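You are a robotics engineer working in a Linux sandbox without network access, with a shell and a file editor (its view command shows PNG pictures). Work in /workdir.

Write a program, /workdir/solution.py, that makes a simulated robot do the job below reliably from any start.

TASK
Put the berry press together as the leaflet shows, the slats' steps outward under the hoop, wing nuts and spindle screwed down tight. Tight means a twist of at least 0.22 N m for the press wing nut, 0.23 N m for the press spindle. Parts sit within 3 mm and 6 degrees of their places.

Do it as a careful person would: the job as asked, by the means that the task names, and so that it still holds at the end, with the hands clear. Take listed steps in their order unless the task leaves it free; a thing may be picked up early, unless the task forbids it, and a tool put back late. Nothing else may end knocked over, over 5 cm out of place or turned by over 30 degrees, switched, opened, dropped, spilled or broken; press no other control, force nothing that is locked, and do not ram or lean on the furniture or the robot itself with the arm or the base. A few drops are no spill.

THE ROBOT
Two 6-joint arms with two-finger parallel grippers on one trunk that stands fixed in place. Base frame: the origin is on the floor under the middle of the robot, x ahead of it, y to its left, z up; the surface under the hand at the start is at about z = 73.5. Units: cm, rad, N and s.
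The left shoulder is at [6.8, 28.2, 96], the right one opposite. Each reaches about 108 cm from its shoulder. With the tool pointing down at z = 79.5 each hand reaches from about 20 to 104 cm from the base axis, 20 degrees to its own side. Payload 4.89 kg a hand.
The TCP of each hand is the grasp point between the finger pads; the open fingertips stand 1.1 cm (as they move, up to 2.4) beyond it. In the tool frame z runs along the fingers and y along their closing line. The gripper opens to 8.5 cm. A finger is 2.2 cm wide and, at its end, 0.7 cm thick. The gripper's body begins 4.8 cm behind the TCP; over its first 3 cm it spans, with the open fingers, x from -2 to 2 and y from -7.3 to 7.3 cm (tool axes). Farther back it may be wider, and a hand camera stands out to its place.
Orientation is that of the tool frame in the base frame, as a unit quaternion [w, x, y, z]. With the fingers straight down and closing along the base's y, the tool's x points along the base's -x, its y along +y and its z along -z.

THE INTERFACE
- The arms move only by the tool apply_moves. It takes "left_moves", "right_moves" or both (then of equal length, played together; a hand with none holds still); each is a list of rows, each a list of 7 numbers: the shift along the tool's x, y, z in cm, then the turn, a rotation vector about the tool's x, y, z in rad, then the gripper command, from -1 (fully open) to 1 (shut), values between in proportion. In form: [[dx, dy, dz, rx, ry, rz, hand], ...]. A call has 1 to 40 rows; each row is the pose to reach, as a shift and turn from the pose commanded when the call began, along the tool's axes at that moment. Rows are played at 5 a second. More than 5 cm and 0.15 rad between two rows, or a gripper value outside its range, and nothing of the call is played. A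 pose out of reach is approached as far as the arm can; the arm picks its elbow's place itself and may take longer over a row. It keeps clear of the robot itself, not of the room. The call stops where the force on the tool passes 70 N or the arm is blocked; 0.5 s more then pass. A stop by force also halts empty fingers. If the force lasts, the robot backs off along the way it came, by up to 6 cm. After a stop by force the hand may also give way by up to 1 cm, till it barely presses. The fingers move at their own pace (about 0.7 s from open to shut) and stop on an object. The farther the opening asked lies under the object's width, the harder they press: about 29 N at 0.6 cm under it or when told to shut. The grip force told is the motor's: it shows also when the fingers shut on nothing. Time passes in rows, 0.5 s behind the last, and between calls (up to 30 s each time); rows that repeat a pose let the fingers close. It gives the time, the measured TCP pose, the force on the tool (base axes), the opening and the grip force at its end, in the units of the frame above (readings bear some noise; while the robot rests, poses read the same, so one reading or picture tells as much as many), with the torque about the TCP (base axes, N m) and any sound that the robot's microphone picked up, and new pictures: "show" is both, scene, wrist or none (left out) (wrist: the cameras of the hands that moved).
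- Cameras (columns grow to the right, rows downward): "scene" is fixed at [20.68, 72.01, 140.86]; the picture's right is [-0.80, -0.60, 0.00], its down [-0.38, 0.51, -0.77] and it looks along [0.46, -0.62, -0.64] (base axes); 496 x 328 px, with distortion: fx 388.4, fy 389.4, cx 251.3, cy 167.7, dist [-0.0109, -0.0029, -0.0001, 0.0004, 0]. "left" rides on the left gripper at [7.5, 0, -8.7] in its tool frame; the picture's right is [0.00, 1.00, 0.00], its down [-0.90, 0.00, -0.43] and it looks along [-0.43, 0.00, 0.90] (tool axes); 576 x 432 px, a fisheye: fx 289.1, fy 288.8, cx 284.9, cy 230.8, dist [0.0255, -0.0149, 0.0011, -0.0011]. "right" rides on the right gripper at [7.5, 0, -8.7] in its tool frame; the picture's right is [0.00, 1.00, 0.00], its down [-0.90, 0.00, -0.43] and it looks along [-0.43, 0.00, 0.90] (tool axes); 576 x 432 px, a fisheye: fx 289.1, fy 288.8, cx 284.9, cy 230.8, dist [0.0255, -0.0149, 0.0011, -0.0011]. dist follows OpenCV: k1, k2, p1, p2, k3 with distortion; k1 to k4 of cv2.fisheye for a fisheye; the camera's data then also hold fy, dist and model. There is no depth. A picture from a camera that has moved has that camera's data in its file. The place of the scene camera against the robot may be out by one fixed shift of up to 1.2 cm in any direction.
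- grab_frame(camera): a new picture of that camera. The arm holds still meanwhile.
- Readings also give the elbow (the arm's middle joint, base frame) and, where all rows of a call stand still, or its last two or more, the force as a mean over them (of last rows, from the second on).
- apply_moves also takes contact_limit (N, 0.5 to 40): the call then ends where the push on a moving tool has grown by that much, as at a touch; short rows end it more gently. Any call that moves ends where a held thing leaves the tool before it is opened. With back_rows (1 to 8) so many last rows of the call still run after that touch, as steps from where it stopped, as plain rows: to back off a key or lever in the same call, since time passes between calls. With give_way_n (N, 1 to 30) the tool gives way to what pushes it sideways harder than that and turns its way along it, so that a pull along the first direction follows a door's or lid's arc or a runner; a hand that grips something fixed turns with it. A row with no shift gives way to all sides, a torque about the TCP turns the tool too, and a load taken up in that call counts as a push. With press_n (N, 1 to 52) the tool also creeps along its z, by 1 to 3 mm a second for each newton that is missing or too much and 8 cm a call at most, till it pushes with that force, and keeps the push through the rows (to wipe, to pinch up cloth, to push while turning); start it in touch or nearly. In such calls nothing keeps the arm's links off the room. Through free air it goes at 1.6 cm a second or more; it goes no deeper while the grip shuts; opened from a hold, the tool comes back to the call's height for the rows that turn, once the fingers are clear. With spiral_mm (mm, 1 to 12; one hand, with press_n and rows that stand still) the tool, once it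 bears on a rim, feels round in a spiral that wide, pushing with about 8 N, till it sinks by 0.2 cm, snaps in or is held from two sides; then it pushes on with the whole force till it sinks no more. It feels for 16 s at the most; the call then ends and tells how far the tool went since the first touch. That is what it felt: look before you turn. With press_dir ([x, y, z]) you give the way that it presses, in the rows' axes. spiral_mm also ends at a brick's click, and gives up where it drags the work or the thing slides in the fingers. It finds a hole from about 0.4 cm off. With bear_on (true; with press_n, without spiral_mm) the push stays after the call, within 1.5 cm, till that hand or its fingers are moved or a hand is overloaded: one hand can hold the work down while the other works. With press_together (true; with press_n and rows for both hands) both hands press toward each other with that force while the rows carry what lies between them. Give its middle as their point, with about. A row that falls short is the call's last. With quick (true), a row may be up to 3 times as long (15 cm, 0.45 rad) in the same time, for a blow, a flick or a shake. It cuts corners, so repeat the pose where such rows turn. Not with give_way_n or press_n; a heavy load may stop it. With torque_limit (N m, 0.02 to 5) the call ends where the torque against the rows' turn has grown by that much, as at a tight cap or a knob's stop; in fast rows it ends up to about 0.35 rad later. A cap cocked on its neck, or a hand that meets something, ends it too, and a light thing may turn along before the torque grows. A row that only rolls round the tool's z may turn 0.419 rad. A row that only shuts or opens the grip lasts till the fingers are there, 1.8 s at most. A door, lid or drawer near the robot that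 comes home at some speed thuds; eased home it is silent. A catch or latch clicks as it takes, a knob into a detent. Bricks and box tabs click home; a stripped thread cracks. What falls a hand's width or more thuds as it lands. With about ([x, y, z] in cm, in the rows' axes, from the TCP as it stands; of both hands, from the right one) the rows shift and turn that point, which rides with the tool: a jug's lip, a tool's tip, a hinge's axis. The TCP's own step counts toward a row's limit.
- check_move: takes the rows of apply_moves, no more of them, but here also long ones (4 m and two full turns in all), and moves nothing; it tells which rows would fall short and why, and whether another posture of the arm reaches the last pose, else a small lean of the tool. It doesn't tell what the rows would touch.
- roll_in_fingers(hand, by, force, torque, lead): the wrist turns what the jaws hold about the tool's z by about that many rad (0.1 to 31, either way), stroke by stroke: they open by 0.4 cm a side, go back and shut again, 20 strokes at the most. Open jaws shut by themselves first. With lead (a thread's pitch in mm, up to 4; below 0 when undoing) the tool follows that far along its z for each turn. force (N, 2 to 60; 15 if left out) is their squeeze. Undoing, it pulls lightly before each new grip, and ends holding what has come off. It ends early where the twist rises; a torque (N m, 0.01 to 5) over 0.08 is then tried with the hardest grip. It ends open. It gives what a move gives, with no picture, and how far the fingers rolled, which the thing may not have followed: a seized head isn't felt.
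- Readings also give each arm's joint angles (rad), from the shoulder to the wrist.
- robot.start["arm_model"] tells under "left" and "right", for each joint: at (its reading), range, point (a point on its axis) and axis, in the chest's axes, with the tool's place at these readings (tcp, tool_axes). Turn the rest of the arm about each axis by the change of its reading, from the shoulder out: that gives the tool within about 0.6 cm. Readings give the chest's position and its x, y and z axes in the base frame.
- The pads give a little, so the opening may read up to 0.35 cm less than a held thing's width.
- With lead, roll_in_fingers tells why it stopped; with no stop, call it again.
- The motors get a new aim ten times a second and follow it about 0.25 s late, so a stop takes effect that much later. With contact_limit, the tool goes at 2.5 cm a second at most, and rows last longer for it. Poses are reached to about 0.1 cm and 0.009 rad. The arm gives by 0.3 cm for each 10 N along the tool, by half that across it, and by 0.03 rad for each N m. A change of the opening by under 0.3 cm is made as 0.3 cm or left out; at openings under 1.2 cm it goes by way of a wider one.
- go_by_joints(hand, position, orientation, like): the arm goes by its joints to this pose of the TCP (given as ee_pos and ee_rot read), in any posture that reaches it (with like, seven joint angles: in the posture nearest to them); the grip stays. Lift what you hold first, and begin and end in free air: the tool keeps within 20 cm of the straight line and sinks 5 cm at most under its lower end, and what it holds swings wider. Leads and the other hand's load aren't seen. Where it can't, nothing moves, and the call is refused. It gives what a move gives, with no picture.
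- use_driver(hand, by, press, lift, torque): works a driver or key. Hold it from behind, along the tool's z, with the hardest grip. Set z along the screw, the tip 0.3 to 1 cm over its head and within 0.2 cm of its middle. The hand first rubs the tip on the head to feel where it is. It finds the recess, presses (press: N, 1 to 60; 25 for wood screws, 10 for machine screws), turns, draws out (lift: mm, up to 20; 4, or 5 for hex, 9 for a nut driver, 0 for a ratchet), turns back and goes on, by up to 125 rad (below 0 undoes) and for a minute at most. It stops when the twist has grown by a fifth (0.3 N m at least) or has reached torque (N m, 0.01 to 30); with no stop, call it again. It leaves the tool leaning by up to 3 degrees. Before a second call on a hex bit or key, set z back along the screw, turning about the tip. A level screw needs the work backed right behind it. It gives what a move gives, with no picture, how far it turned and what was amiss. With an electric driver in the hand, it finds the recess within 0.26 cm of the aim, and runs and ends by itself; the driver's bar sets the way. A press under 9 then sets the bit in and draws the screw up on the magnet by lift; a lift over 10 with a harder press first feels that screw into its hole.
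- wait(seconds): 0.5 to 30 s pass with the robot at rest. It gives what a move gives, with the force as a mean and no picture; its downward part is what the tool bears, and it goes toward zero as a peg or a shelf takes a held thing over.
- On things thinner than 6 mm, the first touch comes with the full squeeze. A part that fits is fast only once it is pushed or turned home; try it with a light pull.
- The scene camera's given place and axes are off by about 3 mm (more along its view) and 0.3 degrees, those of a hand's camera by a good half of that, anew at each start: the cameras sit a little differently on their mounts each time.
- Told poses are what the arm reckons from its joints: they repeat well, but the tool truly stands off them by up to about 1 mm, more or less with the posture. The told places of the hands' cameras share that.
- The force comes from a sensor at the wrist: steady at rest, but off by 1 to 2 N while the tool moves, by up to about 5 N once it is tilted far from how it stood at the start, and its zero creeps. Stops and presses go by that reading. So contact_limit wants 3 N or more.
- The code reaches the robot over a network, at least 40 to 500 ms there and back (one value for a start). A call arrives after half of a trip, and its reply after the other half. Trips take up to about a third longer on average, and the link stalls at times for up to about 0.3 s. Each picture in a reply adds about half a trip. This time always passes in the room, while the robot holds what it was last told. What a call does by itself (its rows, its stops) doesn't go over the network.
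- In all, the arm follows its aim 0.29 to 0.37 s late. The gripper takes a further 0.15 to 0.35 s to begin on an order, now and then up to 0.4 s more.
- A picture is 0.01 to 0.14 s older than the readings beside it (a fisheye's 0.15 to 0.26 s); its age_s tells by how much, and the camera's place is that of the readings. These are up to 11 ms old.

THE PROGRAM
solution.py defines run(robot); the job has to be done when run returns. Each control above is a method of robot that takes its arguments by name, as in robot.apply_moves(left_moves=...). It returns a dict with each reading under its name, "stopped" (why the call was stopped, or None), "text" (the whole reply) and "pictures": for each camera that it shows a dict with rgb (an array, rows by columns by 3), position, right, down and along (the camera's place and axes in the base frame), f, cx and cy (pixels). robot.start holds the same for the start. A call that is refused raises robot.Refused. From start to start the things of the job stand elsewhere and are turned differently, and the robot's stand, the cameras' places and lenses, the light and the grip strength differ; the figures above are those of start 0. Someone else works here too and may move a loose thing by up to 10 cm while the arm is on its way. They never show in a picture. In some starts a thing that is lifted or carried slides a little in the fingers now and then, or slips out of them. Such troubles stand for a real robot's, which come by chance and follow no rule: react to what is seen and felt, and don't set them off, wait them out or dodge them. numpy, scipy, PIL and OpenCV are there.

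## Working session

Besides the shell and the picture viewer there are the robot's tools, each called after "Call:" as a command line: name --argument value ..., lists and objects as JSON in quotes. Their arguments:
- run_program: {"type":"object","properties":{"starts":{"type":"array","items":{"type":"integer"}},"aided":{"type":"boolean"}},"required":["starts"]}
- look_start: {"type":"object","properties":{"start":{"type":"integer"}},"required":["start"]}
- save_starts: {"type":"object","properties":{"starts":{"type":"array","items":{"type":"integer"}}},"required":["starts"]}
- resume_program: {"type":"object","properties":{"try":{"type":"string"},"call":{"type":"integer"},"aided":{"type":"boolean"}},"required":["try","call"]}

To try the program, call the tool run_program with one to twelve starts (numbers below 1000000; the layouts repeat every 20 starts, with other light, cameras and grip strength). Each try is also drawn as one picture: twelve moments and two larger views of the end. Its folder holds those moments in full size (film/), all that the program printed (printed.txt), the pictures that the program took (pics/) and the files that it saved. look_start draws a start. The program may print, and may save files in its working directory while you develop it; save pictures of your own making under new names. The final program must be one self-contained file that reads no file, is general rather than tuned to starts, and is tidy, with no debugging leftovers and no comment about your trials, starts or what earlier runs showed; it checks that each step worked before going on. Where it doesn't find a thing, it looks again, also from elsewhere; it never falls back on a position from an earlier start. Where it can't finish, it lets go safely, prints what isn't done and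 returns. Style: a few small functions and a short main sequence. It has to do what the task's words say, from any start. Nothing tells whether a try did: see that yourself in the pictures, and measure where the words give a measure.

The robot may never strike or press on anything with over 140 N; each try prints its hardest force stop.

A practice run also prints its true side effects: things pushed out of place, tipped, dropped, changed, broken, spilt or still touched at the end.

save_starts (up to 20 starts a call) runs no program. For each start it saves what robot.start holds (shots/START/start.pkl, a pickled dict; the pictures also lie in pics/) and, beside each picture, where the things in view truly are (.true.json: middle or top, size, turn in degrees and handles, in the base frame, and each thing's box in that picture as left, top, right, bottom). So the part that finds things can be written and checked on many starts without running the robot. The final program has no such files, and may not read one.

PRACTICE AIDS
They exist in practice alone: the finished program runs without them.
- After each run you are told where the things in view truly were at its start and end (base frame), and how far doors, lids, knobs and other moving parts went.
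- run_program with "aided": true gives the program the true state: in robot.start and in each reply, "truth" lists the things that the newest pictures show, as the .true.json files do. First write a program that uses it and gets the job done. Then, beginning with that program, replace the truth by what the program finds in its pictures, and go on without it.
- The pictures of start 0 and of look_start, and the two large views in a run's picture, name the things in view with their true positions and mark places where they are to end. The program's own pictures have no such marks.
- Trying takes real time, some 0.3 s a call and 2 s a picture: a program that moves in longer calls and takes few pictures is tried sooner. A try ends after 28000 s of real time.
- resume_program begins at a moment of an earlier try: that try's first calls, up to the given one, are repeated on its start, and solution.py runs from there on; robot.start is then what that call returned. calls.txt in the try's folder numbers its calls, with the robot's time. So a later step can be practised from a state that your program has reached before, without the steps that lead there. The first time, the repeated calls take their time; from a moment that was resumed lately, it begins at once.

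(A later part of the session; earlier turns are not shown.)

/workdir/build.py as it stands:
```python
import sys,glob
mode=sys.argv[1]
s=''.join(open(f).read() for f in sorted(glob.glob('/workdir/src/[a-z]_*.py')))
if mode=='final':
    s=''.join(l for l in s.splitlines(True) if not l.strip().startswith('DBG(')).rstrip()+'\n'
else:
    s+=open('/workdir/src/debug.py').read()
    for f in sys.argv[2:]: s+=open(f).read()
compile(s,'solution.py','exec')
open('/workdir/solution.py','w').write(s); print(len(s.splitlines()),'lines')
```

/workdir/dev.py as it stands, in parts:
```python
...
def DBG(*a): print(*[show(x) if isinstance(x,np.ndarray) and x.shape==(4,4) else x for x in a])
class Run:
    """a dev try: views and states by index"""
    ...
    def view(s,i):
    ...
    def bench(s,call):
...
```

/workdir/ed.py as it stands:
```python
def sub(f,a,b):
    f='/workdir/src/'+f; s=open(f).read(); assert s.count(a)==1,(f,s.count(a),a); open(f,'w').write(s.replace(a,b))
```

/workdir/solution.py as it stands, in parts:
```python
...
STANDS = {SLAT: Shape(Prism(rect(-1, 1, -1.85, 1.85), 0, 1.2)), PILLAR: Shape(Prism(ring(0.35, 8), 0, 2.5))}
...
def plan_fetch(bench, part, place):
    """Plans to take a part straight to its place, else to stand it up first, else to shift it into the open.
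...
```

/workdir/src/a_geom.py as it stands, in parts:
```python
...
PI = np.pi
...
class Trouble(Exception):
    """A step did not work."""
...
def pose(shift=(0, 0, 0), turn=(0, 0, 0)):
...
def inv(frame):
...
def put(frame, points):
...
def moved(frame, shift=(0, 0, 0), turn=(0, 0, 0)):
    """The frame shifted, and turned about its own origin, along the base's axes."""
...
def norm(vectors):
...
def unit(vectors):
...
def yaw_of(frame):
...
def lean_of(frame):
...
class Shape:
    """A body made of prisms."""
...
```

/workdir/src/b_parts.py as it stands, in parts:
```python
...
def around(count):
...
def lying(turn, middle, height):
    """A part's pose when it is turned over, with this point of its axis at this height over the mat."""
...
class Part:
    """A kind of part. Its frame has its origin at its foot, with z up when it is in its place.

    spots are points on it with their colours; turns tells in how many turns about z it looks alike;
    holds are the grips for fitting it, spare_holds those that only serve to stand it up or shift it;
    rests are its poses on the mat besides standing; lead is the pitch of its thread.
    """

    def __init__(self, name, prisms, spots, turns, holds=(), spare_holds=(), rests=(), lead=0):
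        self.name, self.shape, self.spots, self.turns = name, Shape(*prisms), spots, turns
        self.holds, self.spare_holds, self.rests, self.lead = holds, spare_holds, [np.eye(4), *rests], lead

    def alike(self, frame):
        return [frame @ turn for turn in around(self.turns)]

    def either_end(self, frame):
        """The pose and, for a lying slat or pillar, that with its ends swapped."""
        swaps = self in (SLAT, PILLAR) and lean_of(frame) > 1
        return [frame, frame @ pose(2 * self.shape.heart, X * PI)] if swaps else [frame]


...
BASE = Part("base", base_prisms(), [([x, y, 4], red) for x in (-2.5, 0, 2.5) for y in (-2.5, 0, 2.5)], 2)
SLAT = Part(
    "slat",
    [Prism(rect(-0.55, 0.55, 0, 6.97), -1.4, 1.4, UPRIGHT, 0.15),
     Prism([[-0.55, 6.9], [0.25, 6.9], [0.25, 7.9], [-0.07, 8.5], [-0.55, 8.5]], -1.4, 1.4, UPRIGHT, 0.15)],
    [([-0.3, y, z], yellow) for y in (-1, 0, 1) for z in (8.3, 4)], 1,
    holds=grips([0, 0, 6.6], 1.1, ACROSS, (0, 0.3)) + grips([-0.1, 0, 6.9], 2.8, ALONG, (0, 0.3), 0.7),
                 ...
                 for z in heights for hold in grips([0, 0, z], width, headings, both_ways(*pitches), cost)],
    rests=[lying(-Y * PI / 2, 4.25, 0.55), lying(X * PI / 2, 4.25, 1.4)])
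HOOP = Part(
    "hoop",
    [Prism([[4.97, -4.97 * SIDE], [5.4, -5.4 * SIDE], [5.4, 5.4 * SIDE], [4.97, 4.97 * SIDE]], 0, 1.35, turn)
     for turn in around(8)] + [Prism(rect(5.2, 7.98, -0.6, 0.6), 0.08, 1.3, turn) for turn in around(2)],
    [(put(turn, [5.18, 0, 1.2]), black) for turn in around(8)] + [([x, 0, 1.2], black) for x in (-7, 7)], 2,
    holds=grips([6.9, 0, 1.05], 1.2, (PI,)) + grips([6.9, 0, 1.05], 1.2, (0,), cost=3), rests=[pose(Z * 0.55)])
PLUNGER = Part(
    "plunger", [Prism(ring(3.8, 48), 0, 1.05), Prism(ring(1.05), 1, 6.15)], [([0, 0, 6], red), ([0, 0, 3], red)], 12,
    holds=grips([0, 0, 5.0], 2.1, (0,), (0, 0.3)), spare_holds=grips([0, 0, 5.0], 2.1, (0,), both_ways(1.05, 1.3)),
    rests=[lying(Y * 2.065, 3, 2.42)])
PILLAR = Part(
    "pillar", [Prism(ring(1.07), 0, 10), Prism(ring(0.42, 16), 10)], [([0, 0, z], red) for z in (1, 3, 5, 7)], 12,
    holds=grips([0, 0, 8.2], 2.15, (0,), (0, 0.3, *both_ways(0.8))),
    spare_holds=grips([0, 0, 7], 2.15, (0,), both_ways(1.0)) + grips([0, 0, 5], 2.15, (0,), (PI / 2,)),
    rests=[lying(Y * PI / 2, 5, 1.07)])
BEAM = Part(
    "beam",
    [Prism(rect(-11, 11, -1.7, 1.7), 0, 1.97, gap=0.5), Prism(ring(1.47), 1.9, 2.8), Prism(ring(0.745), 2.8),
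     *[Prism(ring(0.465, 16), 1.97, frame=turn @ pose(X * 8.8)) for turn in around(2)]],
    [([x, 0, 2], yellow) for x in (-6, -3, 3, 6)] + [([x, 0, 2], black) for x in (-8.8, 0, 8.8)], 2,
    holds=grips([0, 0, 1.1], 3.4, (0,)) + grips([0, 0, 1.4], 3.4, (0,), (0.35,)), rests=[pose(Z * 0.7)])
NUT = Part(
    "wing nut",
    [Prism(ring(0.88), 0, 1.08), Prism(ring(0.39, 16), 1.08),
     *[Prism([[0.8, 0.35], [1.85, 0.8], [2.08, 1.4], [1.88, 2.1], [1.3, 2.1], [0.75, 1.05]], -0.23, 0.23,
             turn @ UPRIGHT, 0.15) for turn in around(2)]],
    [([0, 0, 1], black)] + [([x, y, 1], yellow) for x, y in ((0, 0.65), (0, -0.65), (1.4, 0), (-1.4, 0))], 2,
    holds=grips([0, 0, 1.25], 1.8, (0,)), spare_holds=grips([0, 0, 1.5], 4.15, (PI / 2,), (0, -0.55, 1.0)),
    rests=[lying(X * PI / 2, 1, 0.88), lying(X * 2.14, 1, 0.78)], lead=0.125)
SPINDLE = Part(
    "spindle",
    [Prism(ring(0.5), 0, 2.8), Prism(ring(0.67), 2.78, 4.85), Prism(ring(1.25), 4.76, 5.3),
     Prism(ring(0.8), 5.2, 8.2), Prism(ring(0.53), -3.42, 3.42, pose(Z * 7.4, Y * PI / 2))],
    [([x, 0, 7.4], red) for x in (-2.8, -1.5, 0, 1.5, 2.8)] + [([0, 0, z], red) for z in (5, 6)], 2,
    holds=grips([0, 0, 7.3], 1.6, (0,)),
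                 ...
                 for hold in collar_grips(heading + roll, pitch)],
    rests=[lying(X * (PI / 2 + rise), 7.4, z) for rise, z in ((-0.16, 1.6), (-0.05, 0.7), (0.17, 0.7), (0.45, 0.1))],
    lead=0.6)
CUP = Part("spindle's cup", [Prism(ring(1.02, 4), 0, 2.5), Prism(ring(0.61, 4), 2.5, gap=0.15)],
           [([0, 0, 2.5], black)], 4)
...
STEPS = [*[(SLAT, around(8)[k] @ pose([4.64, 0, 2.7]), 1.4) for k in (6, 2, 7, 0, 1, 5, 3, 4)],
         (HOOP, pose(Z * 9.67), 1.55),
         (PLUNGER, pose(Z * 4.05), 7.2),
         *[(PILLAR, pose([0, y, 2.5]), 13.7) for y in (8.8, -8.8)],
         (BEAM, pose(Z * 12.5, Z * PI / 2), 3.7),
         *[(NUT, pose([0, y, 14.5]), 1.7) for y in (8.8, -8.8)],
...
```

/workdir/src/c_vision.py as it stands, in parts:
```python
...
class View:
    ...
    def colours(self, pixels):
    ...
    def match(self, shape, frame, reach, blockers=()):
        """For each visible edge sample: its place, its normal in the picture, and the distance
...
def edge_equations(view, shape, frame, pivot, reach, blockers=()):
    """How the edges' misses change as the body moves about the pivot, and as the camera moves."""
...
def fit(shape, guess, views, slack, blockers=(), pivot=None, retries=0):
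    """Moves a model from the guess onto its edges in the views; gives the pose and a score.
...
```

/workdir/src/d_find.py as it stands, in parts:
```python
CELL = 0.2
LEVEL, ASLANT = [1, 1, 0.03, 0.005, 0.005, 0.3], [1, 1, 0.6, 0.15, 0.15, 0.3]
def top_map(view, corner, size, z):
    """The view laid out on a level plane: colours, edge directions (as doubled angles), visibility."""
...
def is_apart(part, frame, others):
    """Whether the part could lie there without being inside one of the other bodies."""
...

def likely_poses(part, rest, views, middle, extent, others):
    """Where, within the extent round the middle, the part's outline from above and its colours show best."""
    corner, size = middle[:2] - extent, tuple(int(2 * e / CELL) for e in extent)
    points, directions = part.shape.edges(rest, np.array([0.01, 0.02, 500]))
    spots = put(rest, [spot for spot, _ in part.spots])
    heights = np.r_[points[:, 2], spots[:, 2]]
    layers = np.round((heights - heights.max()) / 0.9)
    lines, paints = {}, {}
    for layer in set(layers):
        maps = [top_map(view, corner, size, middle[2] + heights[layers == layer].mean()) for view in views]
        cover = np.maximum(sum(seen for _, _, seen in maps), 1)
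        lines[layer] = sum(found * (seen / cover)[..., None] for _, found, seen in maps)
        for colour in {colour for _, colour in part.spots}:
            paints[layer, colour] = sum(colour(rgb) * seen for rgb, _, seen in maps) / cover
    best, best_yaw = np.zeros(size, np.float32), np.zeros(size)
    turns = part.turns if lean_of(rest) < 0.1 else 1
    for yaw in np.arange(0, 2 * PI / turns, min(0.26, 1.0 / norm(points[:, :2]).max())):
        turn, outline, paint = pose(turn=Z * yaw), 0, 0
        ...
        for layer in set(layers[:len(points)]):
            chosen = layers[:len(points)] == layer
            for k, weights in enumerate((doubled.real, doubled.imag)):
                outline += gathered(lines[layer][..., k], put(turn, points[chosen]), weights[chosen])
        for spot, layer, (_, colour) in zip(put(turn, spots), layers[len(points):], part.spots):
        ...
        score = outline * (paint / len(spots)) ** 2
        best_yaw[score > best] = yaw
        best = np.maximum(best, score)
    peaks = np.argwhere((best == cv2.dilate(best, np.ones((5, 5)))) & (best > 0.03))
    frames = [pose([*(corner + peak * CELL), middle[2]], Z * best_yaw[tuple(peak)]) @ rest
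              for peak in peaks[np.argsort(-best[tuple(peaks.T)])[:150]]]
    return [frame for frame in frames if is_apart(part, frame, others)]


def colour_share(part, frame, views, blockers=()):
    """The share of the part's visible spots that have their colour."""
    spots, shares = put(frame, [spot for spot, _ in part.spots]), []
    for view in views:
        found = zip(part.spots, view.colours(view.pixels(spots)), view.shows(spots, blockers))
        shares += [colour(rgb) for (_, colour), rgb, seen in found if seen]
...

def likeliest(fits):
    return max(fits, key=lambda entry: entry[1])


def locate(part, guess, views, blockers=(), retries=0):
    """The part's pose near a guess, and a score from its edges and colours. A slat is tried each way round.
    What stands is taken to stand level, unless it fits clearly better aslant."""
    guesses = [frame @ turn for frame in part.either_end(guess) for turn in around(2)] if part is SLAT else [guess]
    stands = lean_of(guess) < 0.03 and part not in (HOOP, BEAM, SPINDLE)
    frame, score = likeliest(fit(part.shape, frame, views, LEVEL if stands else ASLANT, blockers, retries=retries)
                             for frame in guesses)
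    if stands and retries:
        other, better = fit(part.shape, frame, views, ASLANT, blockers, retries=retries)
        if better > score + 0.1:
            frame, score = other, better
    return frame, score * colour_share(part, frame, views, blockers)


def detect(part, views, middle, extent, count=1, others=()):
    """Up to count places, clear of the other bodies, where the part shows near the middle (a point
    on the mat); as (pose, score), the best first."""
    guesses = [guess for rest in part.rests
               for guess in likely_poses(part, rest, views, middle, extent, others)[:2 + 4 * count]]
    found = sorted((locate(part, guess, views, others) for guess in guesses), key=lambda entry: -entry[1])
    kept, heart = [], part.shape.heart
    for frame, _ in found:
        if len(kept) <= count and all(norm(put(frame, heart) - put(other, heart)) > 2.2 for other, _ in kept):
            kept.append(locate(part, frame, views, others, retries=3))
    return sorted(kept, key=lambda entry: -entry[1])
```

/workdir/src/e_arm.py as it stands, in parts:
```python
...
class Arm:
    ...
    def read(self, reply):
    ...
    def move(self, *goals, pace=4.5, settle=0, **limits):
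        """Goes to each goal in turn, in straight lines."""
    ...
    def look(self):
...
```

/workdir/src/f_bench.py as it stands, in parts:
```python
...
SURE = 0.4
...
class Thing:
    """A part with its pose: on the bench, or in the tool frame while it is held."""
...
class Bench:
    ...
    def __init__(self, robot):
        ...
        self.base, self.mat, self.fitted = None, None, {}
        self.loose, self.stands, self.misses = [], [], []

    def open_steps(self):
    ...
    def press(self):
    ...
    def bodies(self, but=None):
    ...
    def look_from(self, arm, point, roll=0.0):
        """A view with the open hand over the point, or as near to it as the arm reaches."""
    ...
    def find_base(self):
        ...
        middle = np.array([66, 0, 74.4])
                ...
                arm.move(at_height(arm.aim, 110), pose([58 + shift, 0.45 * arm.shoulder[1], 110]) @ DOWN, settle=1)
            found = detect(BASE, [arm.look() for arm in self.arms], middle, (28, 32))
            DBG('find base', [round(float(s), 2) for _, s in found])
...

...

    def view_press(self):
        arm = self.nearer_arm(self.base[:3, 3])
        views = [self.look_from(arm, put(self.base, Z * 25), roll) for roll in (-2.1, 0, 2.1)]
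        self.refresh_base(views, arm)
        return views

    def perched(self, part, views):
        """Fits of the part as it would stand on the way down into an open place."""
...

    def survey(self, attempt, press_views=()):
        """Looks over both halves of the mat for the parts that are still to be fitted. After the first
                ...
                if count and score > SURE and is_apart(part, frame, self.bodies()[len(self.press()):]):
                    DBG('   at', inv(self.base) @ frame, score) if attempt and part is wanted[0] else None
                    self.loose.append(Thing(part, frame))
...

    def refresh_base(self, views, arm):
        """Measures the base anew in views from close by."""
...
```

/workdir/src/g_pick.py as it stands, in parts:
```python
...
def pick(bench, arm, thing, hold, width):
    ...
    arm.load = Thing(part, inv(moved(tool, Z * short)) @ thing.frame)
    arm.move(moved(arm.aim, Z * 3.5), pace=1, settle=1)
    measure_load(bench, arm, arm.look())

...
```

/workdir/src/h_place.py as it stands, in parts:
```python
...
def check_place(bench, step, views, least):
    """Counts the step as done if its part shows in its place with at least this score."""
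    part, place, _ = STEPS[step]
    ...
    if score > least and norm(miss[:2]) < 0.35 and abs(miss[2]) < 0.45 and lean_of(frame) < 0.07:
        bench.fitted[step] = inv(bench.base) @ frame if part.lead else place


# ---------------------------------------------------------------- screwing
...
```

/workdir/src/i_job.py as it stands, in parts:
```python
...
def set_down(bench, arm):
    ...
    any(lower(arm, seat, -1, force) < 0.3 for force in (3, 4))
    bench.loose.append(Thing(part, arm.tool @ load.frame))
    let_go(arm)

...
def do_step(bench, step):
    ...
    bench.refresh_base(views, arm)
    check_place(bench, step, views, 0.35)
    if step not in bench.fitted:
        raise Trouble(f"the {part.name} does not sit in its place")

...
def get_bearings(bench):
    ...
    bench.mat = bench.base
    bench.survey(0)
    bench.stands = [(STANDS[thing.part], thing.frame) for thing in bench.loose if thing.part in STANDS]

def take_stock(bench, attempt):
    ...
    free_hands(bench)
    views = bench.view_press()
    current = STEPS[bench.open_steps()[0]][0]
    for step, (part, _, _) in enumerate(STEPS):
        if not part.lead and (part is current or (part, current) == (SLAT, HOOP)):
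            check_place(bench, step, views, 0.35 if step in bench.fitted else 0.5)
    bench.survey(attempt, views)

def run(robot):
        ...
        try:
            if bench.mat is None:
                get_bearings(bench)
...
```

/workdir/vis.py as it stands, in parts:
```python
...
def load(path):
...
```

```bash
cd /workdir && cat > /tmp/e.py <<'E'
exec(open('/workdir/ed.py').read())
sub('g_pick.py','''    arm.move(moved(arm.aim, Z * 3.5), pace=1, settle=1)
''','''    if arm.move(moved(arm.aim, Z * 3.5), pace=0.5, settle=1, contact_limit=7) and part.lead:
        arm.load = None
        raise Trouble(f"the {part.name} is stuck")
''')
sub('h_place.py','''        bench.fitted[step] = inv(bench.base) @ frame if part.lead else place
''','''        bench.fitted[step] = inv(bench.base) @ frame if part.lead else place
    return step in bench.fitted
''')
sub('h_place.py','''"""Counts the step as done if its part shows in its place with at least this score."""''','''"""Notes and tells whether the step's part shows in its place, with at least this score."""''')
sub('i_job.py','''    check_place(bench, step, views, 0.35)
    if step not in bench.fitted:
''','''    if not check_place(bench, step, views, 0.45) and not check_place(bench, step, bench.view_press(), 0.3):
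''')
sub('i_job.py','''    bench.loose.append(Thing(part, arm.tool @ load.frame))
''','''    frame = arm.tool @ load.frame
    bench.loose.append(Thing(part, frame if lean_of(frame) > 0.7 else pose(target[:3, 3], Z * yaw_of(frame))))
''')
E
python3 /tmp/e.py; cat > /tmp/t.py <<'E'
exec(open('dev.py').read())
for n in (3,4,5):
    R=Run(f'runs/021_start{n}'); b=R.bench(21); V=[R.view(i) for i in range(10,14)]
    it=iter(V); b.look_from=lambda *a,**k: next(it)
    t=time.time(); b.survey(0); print('time',time.time()-t)
    print([ (t.part.name[:3],(inv(b.base)@t.frame)[:3,3].round(1).tolist(),round(np.degrees(yaw_of(t.frame))),round(np.degrees(lean_of(t.frame)))) for t in b.loose])
E
python3 - < /tmp/t.py
```

```text
survey beam [0.87, 0.29, 0.26]
survey hoop [0.62]
survey plunger [0.83, 0.3, 0.3]
survey pillar [0.89, 0.87, 0.36, 0.31]
survey spindle [0.62, 0.39, 0.3]
survey slat [0.76, 0.75, 0.73, 0.71, 0.71, 0.71, 0.7, 0.7, 0.7, 0.67]
survey wing nut [0.77, 0.71, 0.61, 0.44]
survey spindle's cup [0.78, 0.34, 0.26]
time 102.05108332633972
[('bea', [-16.0, -37.7, 0.4], 80, 5), ('hoo', [-11.4, 33.6, 0.7], 7, 6), ('plu', [5.5, -22.5, 0.0], 0, 0), ('pil', [7.0, -39.0, -0.0], 7, 0), ('pil', [7.0, -32.0, 0.0], 25, 0), ('spi', [-2.3, -49.4, 0.4], -159, 91), ('sla', [0.1, 39.5, 0.0], 180, 0), ('sla', [0.1, 32.7, -0.0], 180, 0), ('sla', [-25.3, 33.6, 1.4], -179, 92), ('sla', [0.1, 19.1, -0.0], -179, 0), ('sla', [-21.2, 6.8, 1.2], -180, 90), ('sla', [-25.3, -22.7, 1.3], -180, 89), ('sla', [0.1, 25.9, 0.0], -180, 0), ('sla', [16.8, -3.3, 1.3], -134, 86), ('win', [-10.4, -17.4, 0.0], 41, 0), ('win', [-8.7, -26.6, 0.0], 37, 0), ('spi', [-3.0, -38.5, 0.0], 0, 0)]
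survey beam [0.83, 0.31, 0.27]
survey hoop [0.53]
survey plunger [0.83, 0.41, 0.2]
survey pillar [0.89, 0.82, 0.4, 0.28]
survey spindle [0.54, 0.37, 0.2]
survey slat [0.76, 0.76, 0.75, 0.74, 0.73, 0.71, 0.7, 0.7, 0.69, 0.69]
survey wing nut [0.77, 0.73, 0.44, 0.41]
survey spindle's cup [0.73, 0.32, 0.24]
time 101.70745706558228
[('bea', [-18.2, -24.1, 0.7], 100, 11), ('hoo', [-12.5, 29.1, 0.8], 90, 1), ('plu', [5.6, -22.5, 0.0], -5, 0), ('pil', [7.0, -39.0, -0.0], 32, 0), ('pil', [7.0, -32.0, 0.0], 31, 0), ('spi', [-9.8, -47.0, -0.6], 110, 82), ('sla', [-25.3, -4.5, 1.5], -180, 91), ('sla', [0.0, 39.5, 0.0], 179, 0), ('sla', [-24.2, -35.1, 1.5], -1, 91), ('sla', [-21.3, 1.6, 1.6], 180, 90), ('sla', [-25.4, -42.7, 1.3], -180, 89), ('sla', [7.5, 19.0, -0.0], 179, 0), ('sla', [0.0, 32.7, 0.0], 180, 0), ('sla', [-21.4, 3.7, 1.4], 180, 90), ('win', [-10.6, -21.9, 0.0], 172, 0), ('win', [-10.9, -34.3, -0.0], 77, 0), ('spi', [-3.0, -38.5, 0.0], -1, 0)]
survey beam [0.8, 0.37, 0.29]
survey hoop [0.65]
survey plunger [0.82, 0.4, 0.29]
survey pillar [0.84, 0.8, 0.37, 0.32]
survey spindle [0.54, 0.51, 0.37]
survey slat [0.78, 0.78, 0.77, 0.76, 0.73, 0.73, 0.71, 0.7, 0.69, 0.69]
survey wing nut [0.72, 0.68, 0.52, 0.52]
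survey spindle's cup [0.69, 0.33]
time 119.87225413322449
[('bea', [-18.0, -30.0, 0.8], 109, 1), ('hoo', [-10.3, 34.1, 0.4], 80, 4), ('plu', [6.1, -19.2, 0.0], 13, 0), ('pil', [7.2, -32.0, 0.0], 34, 0), ('pil', [7.1, -39.0, -0.0], 17, 0), ('spi', [-26.5, 22.5, 0.2], 127, 14), ('sla', [-21.3, -0.8, 1.1], 180, 88), ('sla', [-0.2, 39.3, 0.0], 179, 0), ('sla', [-0.2, 32.6, 0.0], 179, 0), ('sla', [-0.2, 25.7, -0.0], -180, 0), ('sla', [-21.5, 21.9, 1.3], 180, 90), ('sla', [-0.1, 18.9, -0.0], -180, 0), ('sla', [-25.4, 22.7, 1.3], -180, 90), ('sla', [-21.4, 19.0, 1.4], 180, 90), ('win', [1.9, -28.1, -0.0], 138, 0), ('win', [-4.9, -16.4, -0.0], 120, 0), ('spi', [-2.8, -38.5, -0.0], -1, 0)]
```

```bash
cd /workdir && cat > /tmp/e.py <<'E'
exec(open('/workdir/ed.py').read())
sub('b_parts.py','''    rests are its poses on the mat besides standing; lead is the pitch of its thread.
    """

    def __init__(self, name, prisms, spots, turns, holds=(), spare_holds=(), rests=(), lead=0):
        self.name, self.shape, self.spots, self.turns = name, Shape(*prisms), spots, turns
        self.holds, self.spare_holds, self.rests, self.lead = holds, spare_holds, [np.eye(4), *rests], lead
''','''    rests are its poses as it is laid out, falls its other ones on a level top; lead is its thread's pitch.
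    """

    def __init__(self, name, prisms, spots, turns, holds=(), spare_holds=(), rests=(np.eye(4),), falls=(), lead=0):
        self.name, self.shape, self.spots, self.turns = name, Shape(*prisms), spots, turns
        self.holds, self.spare_holds, self.rests, self.falls, self.lead = holds, spare_holds, rests, falls, lead
''')
sub('b_parts.py','rests=[lying(-Y * PI / 2','falls=[lying(-Y * PI / 2')
sub('b_parts.py','rests=[lying(Y * 2.065','falls=[lying(Y * 2.065')
sub('b_parts.py','rests=[lying(Y * PI / 2, 5','falls=[lying(Y * PI / 2, 5')
sub('b_parts.py','rests=[lying(X * PI / 2, 1,','falls=[lying(X * PI / 2, 1,')
sub('b_parts.py','cost=3), rests=[pose(Z * 0.55)])','cost=3),\n    rests=[pose(Z * 0.55)], falls=[np.eye(4)])')
sub('b_parts.py','(0.35,)), rests=[pose(Z * 0.7)])','(0.35,)),\n    rests=[pose(Z * 0.7)], falls=[np.eye(4)])')
sub('b_parts.py','''for rise, z in ((-0.16, 1.6), (-0.05, 0.7), (0.17, 0.7), (0.45, 0.1))],
    lead=0.6)''','''for rise, z in ((-0.05, 0.7), (0.17, 0.6), (0.45, 0.1))],
    falls=[lying(X * (PI / 2 - 0.16), 7.4, 1.6), np.eye(4)], lead=0.6)''')

sub('d_find.py','''def likely_poses(part, rest, views, middle, extent, others):
    """Where, within the extent round the middle, the part's outline from above and its colours show best."""
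    corner, size = middle[:2] - extent, tuple(int(2 * e / CELL) for e in extent)
''','''def likeness(part, rest, views, corner, size):
    """At each cell, how well the resting part's outline from above and its colours show, and at what turn."""
''')
sub('d_find.py','''top_map(view, corner, size, middle[2] + heights''','''top_map(view, corner, size, corner[2] + heights''')
sub('d_find.py','''        best = np.maximum(best, score)
    peaks =''','''        best = np.maximum(best, score)
    return best, best_yaw


def likely_poses(part, rest, area, others, earlier):
    """Where in the area the part shows best; with earlier views, where it shows better than in those."""
    views, middle, extent = area
    corner, size = middle - [*extent, 0], tuple(int(2 * e / CELL) for e in extent)
    best, best_yaw = likeness(part, rest, views, corner, size)
    if earlier:
        best = best - cv2.dilate(likeness(part, rest, earlier, corner, size)[0], np.ones((3, 3)))
    peaks =''')
sub('d_find.py','''pose([*(corner + peak * CELL), middle[2]], Z''','''pose(corner + [*(peak * CELL), 0], Z''')
s=open('/workdir/src/d_find.py').read()
s=s[:s.index('def locate(')]+'''def locate(part, guess, views, blockers=(), retries=0):
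    """The part's pose near a guess, and a score from its edges and colours. A slat is tried each way round.
    What stands on its foot is taken to stand level, unless it fits clearly better aslant."""
    stands = lean_of(guess) < 0.03 and part not in (HOOP, BEAM, SPINDLE)
    slack = LEVEL if stands else ASLANT
    frame, score = fit(part.shape, guess, views, slack, blockers, retries=retries)
    if part is SLAT:
        frame, score = likeliest(fit(part.shape, end @ turn, views, slack, blockers, retries=min(retries, 1))
                                 for end in part.either_end(frame) for turn in around(2))
    if stands and retries and score < 0.6:
        other, better = fit(part.shape, frame, views, ASLANT, blockers, retries=retries)
        if better > score + 0.1:
            frame, score = other, better
    return frame, score * colour_share(part, frame, views, blockers)


def detect(part, area, count=1, others=(), earlier=()):
    """Places clear of the other bodies where the part shows, as (pose, score), the best first.
    The area is given by its views, its middle and its half sides. With earlier views of it, the part
    is also sought as it may have fallen, and what showed there already counts for less."""
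    views, kept, heart = area[0], [], part.shape.heart
    guesses = [guess for rest in [*part.rests, *(part.falls if earlier else ())]
               for guess in likely_poses(part, rest, area, others, earlier)[:1 + 4 * count]]
    for frame, score in ranked(locate(part, guess, views, others) for guess in guesses):
        if score > 0.2 and len(kept) <= count and all(norm(put(frame, heart) - put(k, heart)) > 2.2 for k, _ in kept):
            frame, score = locate(part, frame, views, others, retries=3)
            if earlier:
                old = fit(part.shape, frame, earlier, LEVEL)[1] * colour_share(part, frame, earlier)
                score -= max(0, old - 0.25)
            kept.append((frame, score * is_apart(part, frame, others)))
    return ranked(kept)


'''
s=s.replace('''def likeliest(fits):
    return max(fits, key=lambda entry: entry[1])
''','''def ranked(fits):
    return sorted(fits, key=lambda entry: -entry[1])


def likeliest(fits):
    return ranked(fits)[0]
''')
open('/workdir/src/d_find.py','w').write(s)

sub('f_bench.py','detect(BASE, [arm.look() for arm in self.arms], middle, (28, 32))','detect(BASE, ([arm.look() for arm in self.arms], middle, (28, 32)))')
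sub('f_bench.py','''        self.loose, self.stands, self.misses = [], [], []
''','''        self.loose, self.stands, self.misses, self.first_areas = [], [], [], []
''')
s=open('/workdir/src/f_bench.py').read()
a,b=s.index('    def survey('),s.index('    def refresh_base(')
s=s[:a]+'''    def view_mat(self, attempt):
        """Looks over both halves of the mat, at each attempt from other places; gives the two areas."""
        shift = put(pose(turn=Z * 2.4 * attempt), X * min(2 * attempt, 8))
        return [([self.look_from(arm, put(self.mat, shift + [x, side * y, 25])) for x, y in ((-9, 20), (6, 35))],
                 put(self.mat, [-6, side * 28, 0]), (32, 38)) for arm, side in zip(self.arms, (1, -1))]

    def strays(self, part, areas):
        """Fits of the part where it has come to lie since the start: on the mat, the table or the press."""
        found = self.perched(part, areas[2][0])
        for (views, middle, extent), first, levels in zip(areas, self.first_areas, ((0, -0.9), (0, -0.9), (0, 2.6, 4))):
            for level in levels:
                found += detect(part, (views, middle + Z * level, extent), 1, self.bodies(), first[0])
        return found

    def survey(self, areas):
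        """Finds the parts that are still to be fitted, the large ones first."""
        wanted = [STEPS[step][0] for step in self.open_steps()] + [CUP]
        self.loose = []
        for part in filter(wanted.count, (BEAM, HOOP, PLUNGER, PILLAR, SPINDLE, NUT, SLAT, CUP)):
            count = wanted.count(part)
            found = [entry for area in areas[:2] for entry in detect(part, area, count, self.bodies())]
            if part is wanted[0] and areas is not self.first_areas:
                found += self.strays(part, areas)
            found = [(frame, score - 0.1 * sum(norm(put(frame, part.shape.heart) - miss) < 2 for miss in self.misses))
                     for frame, score in found]
            DBG('survey', part.name, sorted([round(float(s), 2) for _, s in found])[::-1][:count + 2])
            for frame, score in ranked(found):
                if count and score > SURE and is_apart(part, frame, self.bodies()[len(self.press()):]):
                    DBG('   at', inv(self.base) @ frame, score) if areas is not self.first_areas and part is wanted[0] else None
                    self.loose.append(Thing(part, frame))
                    count -= 1

'''+s[b:]
s=s.replace('''        self.refresh_base(views, arm)
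        return views
''','''        self.refresh_base(views, arm)
        return views, self.base[:3, 3], (20, 20)
''').replace('''    def view_press(self):
''','''    def view_press(self):
        """Looks down on the press from three sides; gives that area."""
''')
open('/workdir/src/f_bench.py','w').write(s)
sub('i_job.py','bench.view_press(), 0.3)','bench.view_press()[0], 0.3)')
sub('i_job.py','''    bench.survey(0)
''','''    bench.first_areas = [bench.view_press()]
    bench.first_areas[:0] = bench.view_mat(0)
    bench.survey(bench.first_areas)
''')
sub('i_job.py','''    bench.first_areas = [bench.view_press()]
    bench.first_areas[:0] = bench.view_mat(0)
''','''    press = bench.view_press()
    bench.first_areas = bench.view_mat(0) + [press]
''')
sub('i_job.py','''    views = bench.view_press()
''','''    press = bench.view_press()
''')
sub('i_job.py','check_place(bench, step, views, 0.35 if step in bench.fitted else 0.5)','check_place(bench, step, press[0], 0.3 if step in bench.fitted else 0.5)')
sub('i_job.py','bench.survey(attempt, views)','bench.survey(bench.view_mat(attempt) + [press])')
sub('i_job.py','if bench.mat is None:','if not bench.first_areas:')
E
python3 /tmp/e.py; cat > /tmp/t.py <<'E'
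exec(open('dev.py').read())
for n in (3,4,5):
    R=Run(f'runs/021_start{n}'); b=R.bench(21); V=[R.view(i) for i in range(10,14)]
    it=iter(V); b.look_from=lambda *a,**k: next(it)
    b.first_areas=b.view_mat(0)
    t=time.time(); b.survey(b.first_areas); print('time',time.time()-t)
    print([ ((inv(b.base)@t.frame)[:3,3].round(1).tolist(),round(np.degrees(yaw_of(t.frame))),round(np.degrees(lean_of(t.frame)))) for t in b.loose if t.part is SLAT])
E
python3 - < /tmp/t.py | grep -E "slat|time|\[\("; nproc
```

```text
survey slat [0.77, 0.75, 0.72, 0.71, 0.71, 0.7, 0.66, 0.66, 0.64, 0.6]
time 62.62592935562134
[([0.1, 39.5, 0.0], 180, 0), ([0.1, 32.7, -0.0], 180, 0), ([-20.1, 36.1, -0.1], -180, 5), ([7.6, 39.5, 0.0], 180, 0), ([0.1, 19.1, -0.0], -179, 0), ([0.1, 25.9, 0.0], -180, 0), ([7.5, 32.7, 0.0], 179, 0), ([7.6, 19.1, 0.0], 180, 0)]
survey slat [0.76, 0.71, 0.7, 0.69, 0.69, 0.68, 0.66, 0.64, 0.59, 0.57]
time 55.50651955604553
[([0.0, 39.5, 0.0], 179, 0), ([7.5, 19.0, -0.0], 179, 0), ([0.0, 32.7, 0.0], 180, 0), ([0.0, 19.1, -0.0], -179, 0), ([7.5, 39.5, 0.0], -179, 0), ([-25.6, -45.4, 0.3], 180, 14), ([7.6, 32.7, -0.0], -180, 0), ([0.0, 25.9, 0.0], -179, 0)]
survey slat [0.78, 0.77, 0.76, 0.74, 0.69, 0.68, 0.66, 0.61, 0.48, 0.45]
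time 50.7510302066803
[([-0.2, 39.3, 0.0], 179, 0), ([-0.2, 32.6, 0.0], 179, 0), ([-0.2, 25.7, -0.0], -180, 0), ([-0.1, 18.9, -0.0], -180, 0), ([7.3, 19.0, -0.0], 180, 0), ([7.3, 25.8, -0.0], -179, 0), ([7.3, 39.4, -0.0], 179, 0), ([7.3, 32.6, -0.0], -179, 0)]
2
```

```bash
cd /workdir && cat > /tmp/t.py <<'E'
exec(open('dev.py').read())
def sides(part,frame,views,blockers):
    N=[];A=[];O=[]
    for v in views:
        p,n,m,w=v.match(part.shape,frame,2,blockers)
        if not len(p): continue
        rows,_,_=edge_equations(v,part.shape,frame,np.eye(4),2,blockers)
        N.append(unit(rows[:,:2])); A.append(w*np.exp(-(m/1.2)**2))
    N=np.vstack(N);A=np.concatenate(A)
    ev=np.linalg.eigvals(np.linalg.solve(N.T@N+2*np.eye(2),(N.T*A)@N)).real
    return ev.min()
for n in (3,4):
    R=Run(f'runs/021_start{n}'); b=R.bench(21); V=[R.view(i) for i in range(10,14)]
    it=iter(V); b.look_from=lambda *a,**k: next(it)
    areas=b.view_mat(0); b2=R.bench(36)
    for part,rests in ((SLAT,SLAT.rests),(SLAT,SLAT.falls),(NUT,NUT.rests),(NUT,NUT.falls),(SPINDLE,SPINDLE.rests),(HOOP,HOOP.rests)):
        keep=part.rests; part.rests=rests
        oth=b2.press()+[(t.part.shape,t.frame) for t in b2.loose if t.part is not part or rests is part.falls]
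        out=[(round(s,2),round(sides(part,f,a[0],oth),2),(inv(b.base)@f)[:2,3].round().tolist()) for a in areas for f,s in detect(part,a,8 if part is SLAT and keep is rests else 2,oth) if s>0.3]
        part.rests=keep
        print(part.name,' '.join(f'{s}/{e}@{p[0]:.0f},{p[1]:.0f}' for s,e,p in sorted(out)[::-1][:13]))
E
python3 - < /tmp/t.py
```

```text
slat 0.77/0.68@0,40 0.75/0.75@0,33 0.72/0.65@-20,36 0.71/0.71@0,19 0.71/0.56@8,39 0.7/0.69@0,26 0.66/0.65@8,19 0.66/0.56@8,33 0.64/0.6@8,26 0.6/0.56@-26,-4 0.51/0.26@-26,-9 0.48/0.49@17,8 0.47/0.43@-25,-5
slat 0.71/0.47@-25,-13 0.71/0.08@-21,7 0.69/0.43@17,-3 0.65/0.1@-21,1 0.62/0.14@-21,-8 0.54/0.31@8,-54
wing nut 0.77/0.75@-10,-17 0.71/0.72@-9,-27 0.42/0.48@24,10 0.4/0.37@19,-8 0.31/0.29@24,-61
wing nut 0.61/0.38@-19,33 0.54/0.44@11,40 0.44/0.48@19,13 0.41/0.46@18,-7 0.39/0.42@19,-4 0.33/0.29@-11,-64
spindle 0.61/0.59@-2,-49 0.32/0.26@-23,-3
hoop 0.62/0.59@-11,34
slat 0.76/0.67@0,40 0.71/0.68@8,19 0.7/0.66@0,33 0.69/0.64@0,19 0.69/0.62@8,40 0.68/0.31@-26,-45 0.66/0.64@8,33 0.64/0.63@0,26 0.59/0.1@-22,-7 0.57/0.3@-27,-41 0.51/0.36@16,-8 0.48/0.38@17,-6 0.46/0.46@-25,-5
slat 0.7/0.1@-21,4 0.68/0.11@-21,-4 0.66/0.27@-21,-2 0.65/0.11@-21,-2 0.65/0.08@-21,-7 0.5/0.4@15,-3
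wing nut 0.77/0.73@-11,-22 0.73/0.73@-11,-34 0.37/0.49@25,9 0.34/0.41@18,10 0.34/0.32@-28,-45
wing nut 0.42/0.48@-28,-2 0.37/0.43@16,-7 0.36/0.43@18,8 0.36/0.41@-28,2 0.36/0.4@-25,-45 0.35/0.49@26,9
spindle 0.54/0.48@-10,-47 0.38/0.22@-36,-1 0.38/0.2@-36,11
hoop 0.53/0.55@-12,29
```

```bash
cd /workdir && cat > /tmp/t.py <<'E'
exec(open('dev.py').read())
import cv2
R=Run('runs/021_start4'); b=R.bench(21); V=[R.view(i) for i in range(10,14)]
it=iter(V); b.look_from=lambda *a,**k: next(it)
areas=b.view_mat(0)
G=likely_poses(SLAT,np.eye(4),areas[0],b.press(),())
print([(inv(b.base)@g)[:2,3].round().astype(int).tolist() for g in G[:60]])
print(locate(SLAT,b.base@pose([7.5,25.9,0],Z*PI),areas[0][0],b.press(),3)[1])
v3=Run('runs/021_start3').view(10)
cv2.imwrite('/tmp/m.png',np.hstack([v.raw['rgb'][::-1,::-1,::-1] for v in V[:2]+[v3]]))
E
python3 - < /tmp/t.py
```

```text
[[0, 26], [0, 33], [8, 33], [8, 33], [0, 19], [1, 26], [8, 40], [8, 40], [0, 40], [8, 19], [7, 19], [1, 19], [-23, -9], [18, -5], [18, -5], [-23, -8], [16, -7], [-21, -4], [-21, -5], [20, -1], [-21, 2], [17, 0], [-21, 0], [-21, 0], [16, 38], [16, 37], [-23, 29], [16, 31], [20, -4], [16, -8], [16, 33], [-21, 4], [-21, 5], [18, -7], [-23, 18], [-9, 0], [21, 25], [8, 26], [-9, 0], [-31, 0], [-30, 1], [-21, -9], [-23, 22], [-32, 9], [25, 62], [24, 25], [-23, 1], [24, -6], [17, -9], [25, 25], [25, -7], [-25, 11], [-23, -2], [-25, 12], [-23, 27], [18, -3], [-20, 32], [-23, 5], [22, 3], [7, 26]]
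0.6002870354019585
```

View /tmp/m.png

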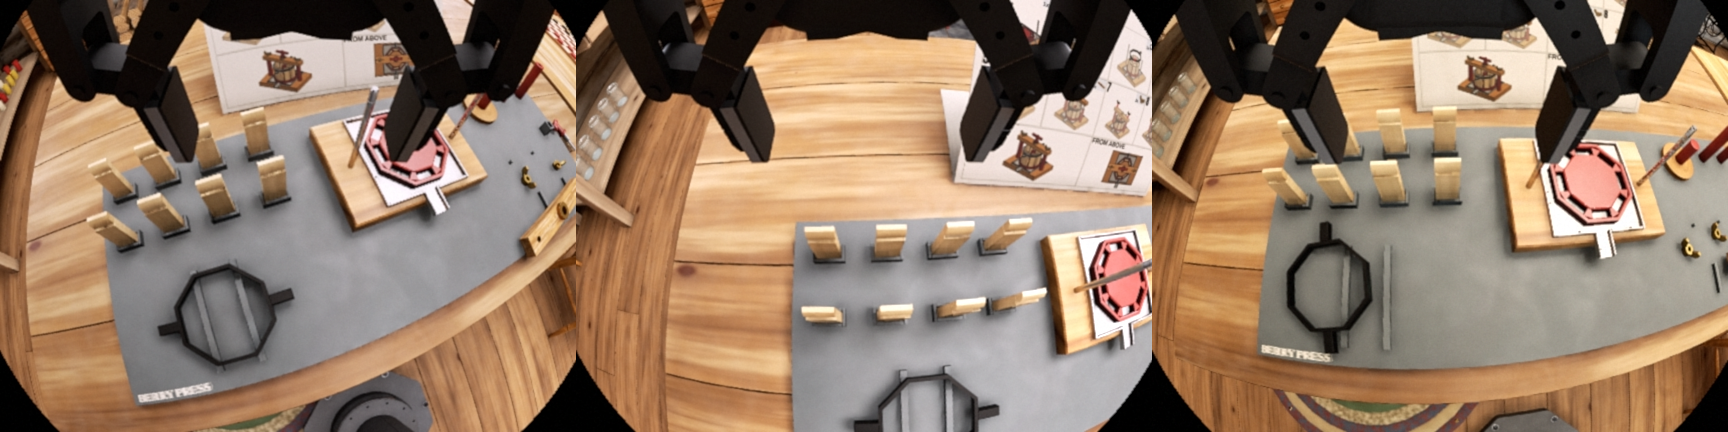

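```bash
cd /workdir && cat > /tmp/e.py <<'E'
exec(open('/workdir/ed.py').read())
sub('f_bench.py','''        return [([self.look_from(arm, put(self.mat, shift + [x, side * y, 25])) for x, y in ((-9, 20), (6, 35))],
                 put(self.mat, [-6, side * 28, 0]), (32, 38)) for arm, side in zip(self.arms, (1, -1))]
''','''        return [([self.look_from(arm, put(self.mat, shift + [x, side * y, 25]), side * roll)
                  for x, y, roll in ((-9, 20, 0), (-2, 28, 2.6), (6, 37, 0))],
                 put(self.mat, [-4.5, side * 28, 0]), (32, 38)) for arm, side in zip(self.arms, (1, -1))]
''')
sub('f_bench.py','''    def survey(self, areas):
        """Finds the parts that are still to be fitted, the large ones first."""''','''    def survey(self, areas, attempt):
        """Finds the parts that are still to be fitted, the large ones first; each attempt seeks farther round."""''')
sub('f_bench.py','''            found = [entry for area in areas[:2] for entry in detect(part, area, count, self.bodies())]
            if part is wanted[0] and areas is not self.first_areas:''','''            found = [entry for views, middle, _ in areas[:2]
                     for entry in detect(part, (views, middle, (16 + attempt / 2, 28 + attempt)), count, self.bodies())]
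            if attempt and part is wanted[0]:''')
sub('f_bench.py','if areas is not self.first_areas and part is wanted[0] else None','if attempt and part is wanted[0] else None')
sub('i_job.py','bench.survey(bench.first_areas)','bench.survey(bench.first_areas, 0)')
sub('i_job.py','bench.survey(bench.view_mat(attempt) + [press])','bench.survey(bench.view_mat(attempt) + [press], attempt)')
sub('d_find.py','''    What stands on its foot is taken to stand level, unless it fits clearly better aslant."""''','''    What stands on its foot is taken to stand level."""''')
sub('d_find.py','''    if stands and retries and score < 0.6:
        other, better = fit(part.shape, frame, views, ASLANT, blockers, retries=retries)
        if better > score + 0.1:
            frame, score = other, better
''','')
sub('d_find.py','''    return frame, score * colour_share(part, frame, views, blockers)
''','''    score = min(score, weakest_share(part, frame, views, blockers) + 0.15)
    return frame, score * colour_share(part, frame, views, blockers)
''')
sub('d_find.py','''def ranked(fits):''','''def weakest_share(part, frame, views, blockers):
    """The share of the part's edges that show, in the direction where that is least."""
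    shown, whole = np.zeros((2, 2)), 2 * np.eye(2)
    for view in views:
        rows, misses, weights = edge_equations(view, part.shape, frame, np.eye(4), 2, blockers)
        normals = unit(rows[:, :2])
        shown += normals.T * weights * np.exp(-(misses / 1.2) ** 2) @ normals
        whole += normals.T @ normals
    return np.linalg.eigvals(np.linalg.solve(whole, shown)).real.min()


def ranked(fits):''')
# dev: keep first areas in the state so that resumes can look again
E
python3 /tmp/e.py; cat > /tmp/t.py <<'E'
import json,glob,numpy as np
for i in range(20):
    T={}
    for f in glob.glob(f'shots/{i}/pics/*.true.json'):
        d=json.load(open(f)); d=d if isinstance(d,list) else d.get('things',d)
        for t in d: T[(t['name'],tuple(t['centre']))]=t
    b=[t for t in T.values() if 'base' in t['name']][0]; o=np.array(b['centre'])+[1.1,0,0]
    print(i,o[:2].round(),b['yaw'],' '.join(f"{t['name'].split()[-1][:4]}({t['centre'][0]-o[0]:.0f},{t['centre'][1]-o[1]:.0f},t{t['tilt']})" for t in T.values() if t['name'].split()[-1] in('hoop','beam','nut','plunger','spindle') or t['tilt']))
E
python3 - < /tmp/t.py
```

```text
0 [68.  6.] -90.0 hoop(-11,33,t4) plun(6,-22,t0) beam(-16,-29,t0) nut(-7,-33,t0) nut(-10,-27,t0)
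1 [68.  6.] -90.0 hoop(-9,29,t5) plun(8,-18,t0) beam(-18,-26,t4) nut(-1,-19,t0) nut(-11,-24,t0)
2 [63.  6.] -91.0 hoop(-12,29,t0) plun(7,-20,t0) beam(-16,-36,t5) nut(-11,-28,t0) nut(-9,-17,t0)
3 [72.  6.] -90.0 hoop(-12,34,t6) plun(6,-22,t0) beam(-16,-38,t5) nut(-10,-17,t0) nut(-9,-27,t0)
4 [62. -8.] -90.0 hoop(-12,29,t0) plun(6,-22,t0) beam(-18,-24,t11) nut(-11,-34,t0) nut(-11,-22,t0)
5 [72.  5.] -90.0 hoop(-10,34,t4) plun(6,-19,t0) beam(-18,-30,t0) nut(2,-28,t0) nut(-5,-16,t0)
6 [58.  9.] -91.0 hoop(-9,25,t5) plun(4,-18,t0) beam(-16,-29,t0) nut(-3,-32,t0) nut(-10,-30,t0)
7 [72. -4.] -90.0 hoop(-12,29,t0) plun(8,-19,t0) beam(-16,-29,t0) nut(2,-30,t0) nut(-2,-19,t0)
8 [78.  2.] -90.0 hoop(-12,31,t0) plun(6,-22,t0) beam(-16,-33,t0) nut(-5,-36,t0) nut(2,-37,t0)
9 [58. -8.] -91.0 hoop(-10,35,t5) plun(6,-20,t0) beam(-14,-41,t5) nut(-5,-28,t0) nut(-4,-32,t0)
10 [73.  6.] -89.0 hoop(-12,29,t0) plun(4,-19,t0) beam(-16,-39,t5) nut(-2,-33,t0) nut(-10,-17,t0)
11 [72. -4.] -90.0 hoop(-12,29,t0) plun(6,-22,t0) beam(-16,-25,t4) nut(3,-36,t0) nut(-2,-28,t0)
12 [58.  2.] -90.0 hoop(-12,37,t4) plun(6,-22,t0) beam(-16,-29,t0) nut(-10,-22,t0) nut(2,-37,t0)
13 [68. -8.] -90.0 hoop(-12,23,t5) plun(-19,-6,t0) beam(-13,-40,t5) nut(-4,-18,t0) nut(-3,-30,t0)
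14 [78. 12.] -90.0 hoop(-12,29,t0) plun(5,-19,t0) beam(-16,-24,t0) nut(-8,-30,t0) nut(0,-31,t0)
15 [59.  4.] -90.0 hoop(-10,29,t8) plun(7,-20,t0) beam(-16,-29,t0) nut(-10,-27,t0) nut(1,-33,t0)
16 [62.  6.] -90.0 hoop(-12,30,t0) plun(8,-20,t0) beam(-16,-29,t0) nut(-5,-16,t0) nut(-7,-32,t0)
17 [62. -4.] -90.0 hoop(-12,32,t0) plun(6,-22,t0) beam(-16,-29,t0) nut(-11,-16,t0) nut(-9,-21,t0)
18 [73.  6.] -90.0 hoop(-11,32,t0) plun(4,-18,t0) beam(-16,-29,t0) nut(-9,-17,t0) nut(2,-34,t0)
19 [ 72. -10.] -92.0 hoop(-11,22,t4) plun(-19,-7,t0) beam(-16,-32,t0) nut(2,-17,t0) nut(-3,-27,t0)
```

```bash
cd /workdir && python3 build.py dev && python3 -m pyflakes solution.py 2>/dev/null | head; cat > /tmp/t.py <<'E'
exec(open('dev.py').read())
R=Run('runs/021_start5'); b=R.bench(36)
b.stands=[(STANDS[t.part],t.frame) for t in b.loose if t.part in STANDS]
rng=np.random.default_rng(0)
for part,step,xy in ((SLAT,3,(-3,14)),(PILLAR,10,(0,-34)),(NUT,13,(-8,-22)),(PLUNGER,9,(2,-22)),(SPINDLE,15,(-8,-22))):
  for fall in part.falls[:2 if part is not SPINDLE else 1]:
    for k in range(3):
        b.loose=[Thing(part,b.base@pose([*xy,0],Z*rng.uniform(0,6.28))@fall)]
        b.fitted={i:STEPS[i][1] for i in range(step)}
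        t=time.time()
        try: plan_fetch(b,part,STEPS[step][1])
        except Trouble as e: print(e)
    print('  time',round(time.time()-t,1))
E
python3 - < /tmp/t.py | cut -c1-150
```

```text
1306 lines
PLAN slat 14.617147948704998 False left [0.97 0.   7.45] rot [  0.   40.1 180. ] 2.8
PLAN slat 16.461773944296798 False left [0.97 0.   5.75] rot [  0.   40.1 180. ] 2.8
PLAN slat 85.030584544366 False left [1.22 0.   8.47] rot [  0.   54.4 180. ] 2.8
no hand gets at the slat
  time 2.1
PLAN slat 15.971673822178287 False left [ 0.   -1.    5.78] rot [-90.   40.1 180. ] 1.1
PLAN slat 38.69271739022479 False left [ 0.   -1.26  7.2 ] rot [-90.   54.4 180. ] 1.1
PLAN slat 15.34603580368259 False left [ 0.   -1.    7.48] rot [-90.   40.1 180. ] 1.1
  time 1.7
PLAN pillar 7.4357791409019915 True right [1.09 0.   9.26] rot [  0.   45.8 180. ] 2.15
PLAN pillar 6.696648118885218 True left [1.09 0.   9.26] rot [  0.   45.8 180. ] 2.15
PLAN pillar 7.243428836807742 True left [1.09 0.   9.26] rot [  0.   45.8 180. ] 2.15
  time 0.3
PLAN wing nut 18.611888669157644 False right [0.   1.16 2.24] rot [ 90.   57.3 180. ] 4.15
PLAN wing nut 18.615591196489987 False left [0.   1.16 2.24] rot [ 90.   57.3 180. ] 4.15
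PLAN wing nut 18.58512115396303 False right [0.   1.16 2.24] rot [ 90.   57.3 180. ] 4.15
  time 0.4
PLAN wing nut inf True None
no hand gets at the wing nut
PLAN wing nut inf True None
no hand gets at the wing nut
PLAN wing nut inf True None
no hand gets at the wing nut
  time 0.1
PLAN plunger 24.204582448056165 False left [1.47 0.   5.41] rot [  0.   74.5 180. ] 2.1
PLAN plunger 21.711701390169043 False right [1.47 0.   5.41] rot [  0.   74.5 180. ] 2.1
PLAN plunger 21.7830175994078 False left [1.47 0.   5.41] rot [  0.   74.5 180. ] 2.1
  time 0.4
PLAN spindle 15.063583360113151 False right [0.   1.56 5.82] rot [ 90.   51.6 180. ] 2.5
PLAN spindle 15.072759006568013 False right [0.   1.56 5.82] rot [ 90.   51.6 180. ] 2.5
PLAN spindle 15.24046547109297 False right [0.   1.56 5.82] rot [ 90.   51.6 180. ] 2.5
  time 5.5
```

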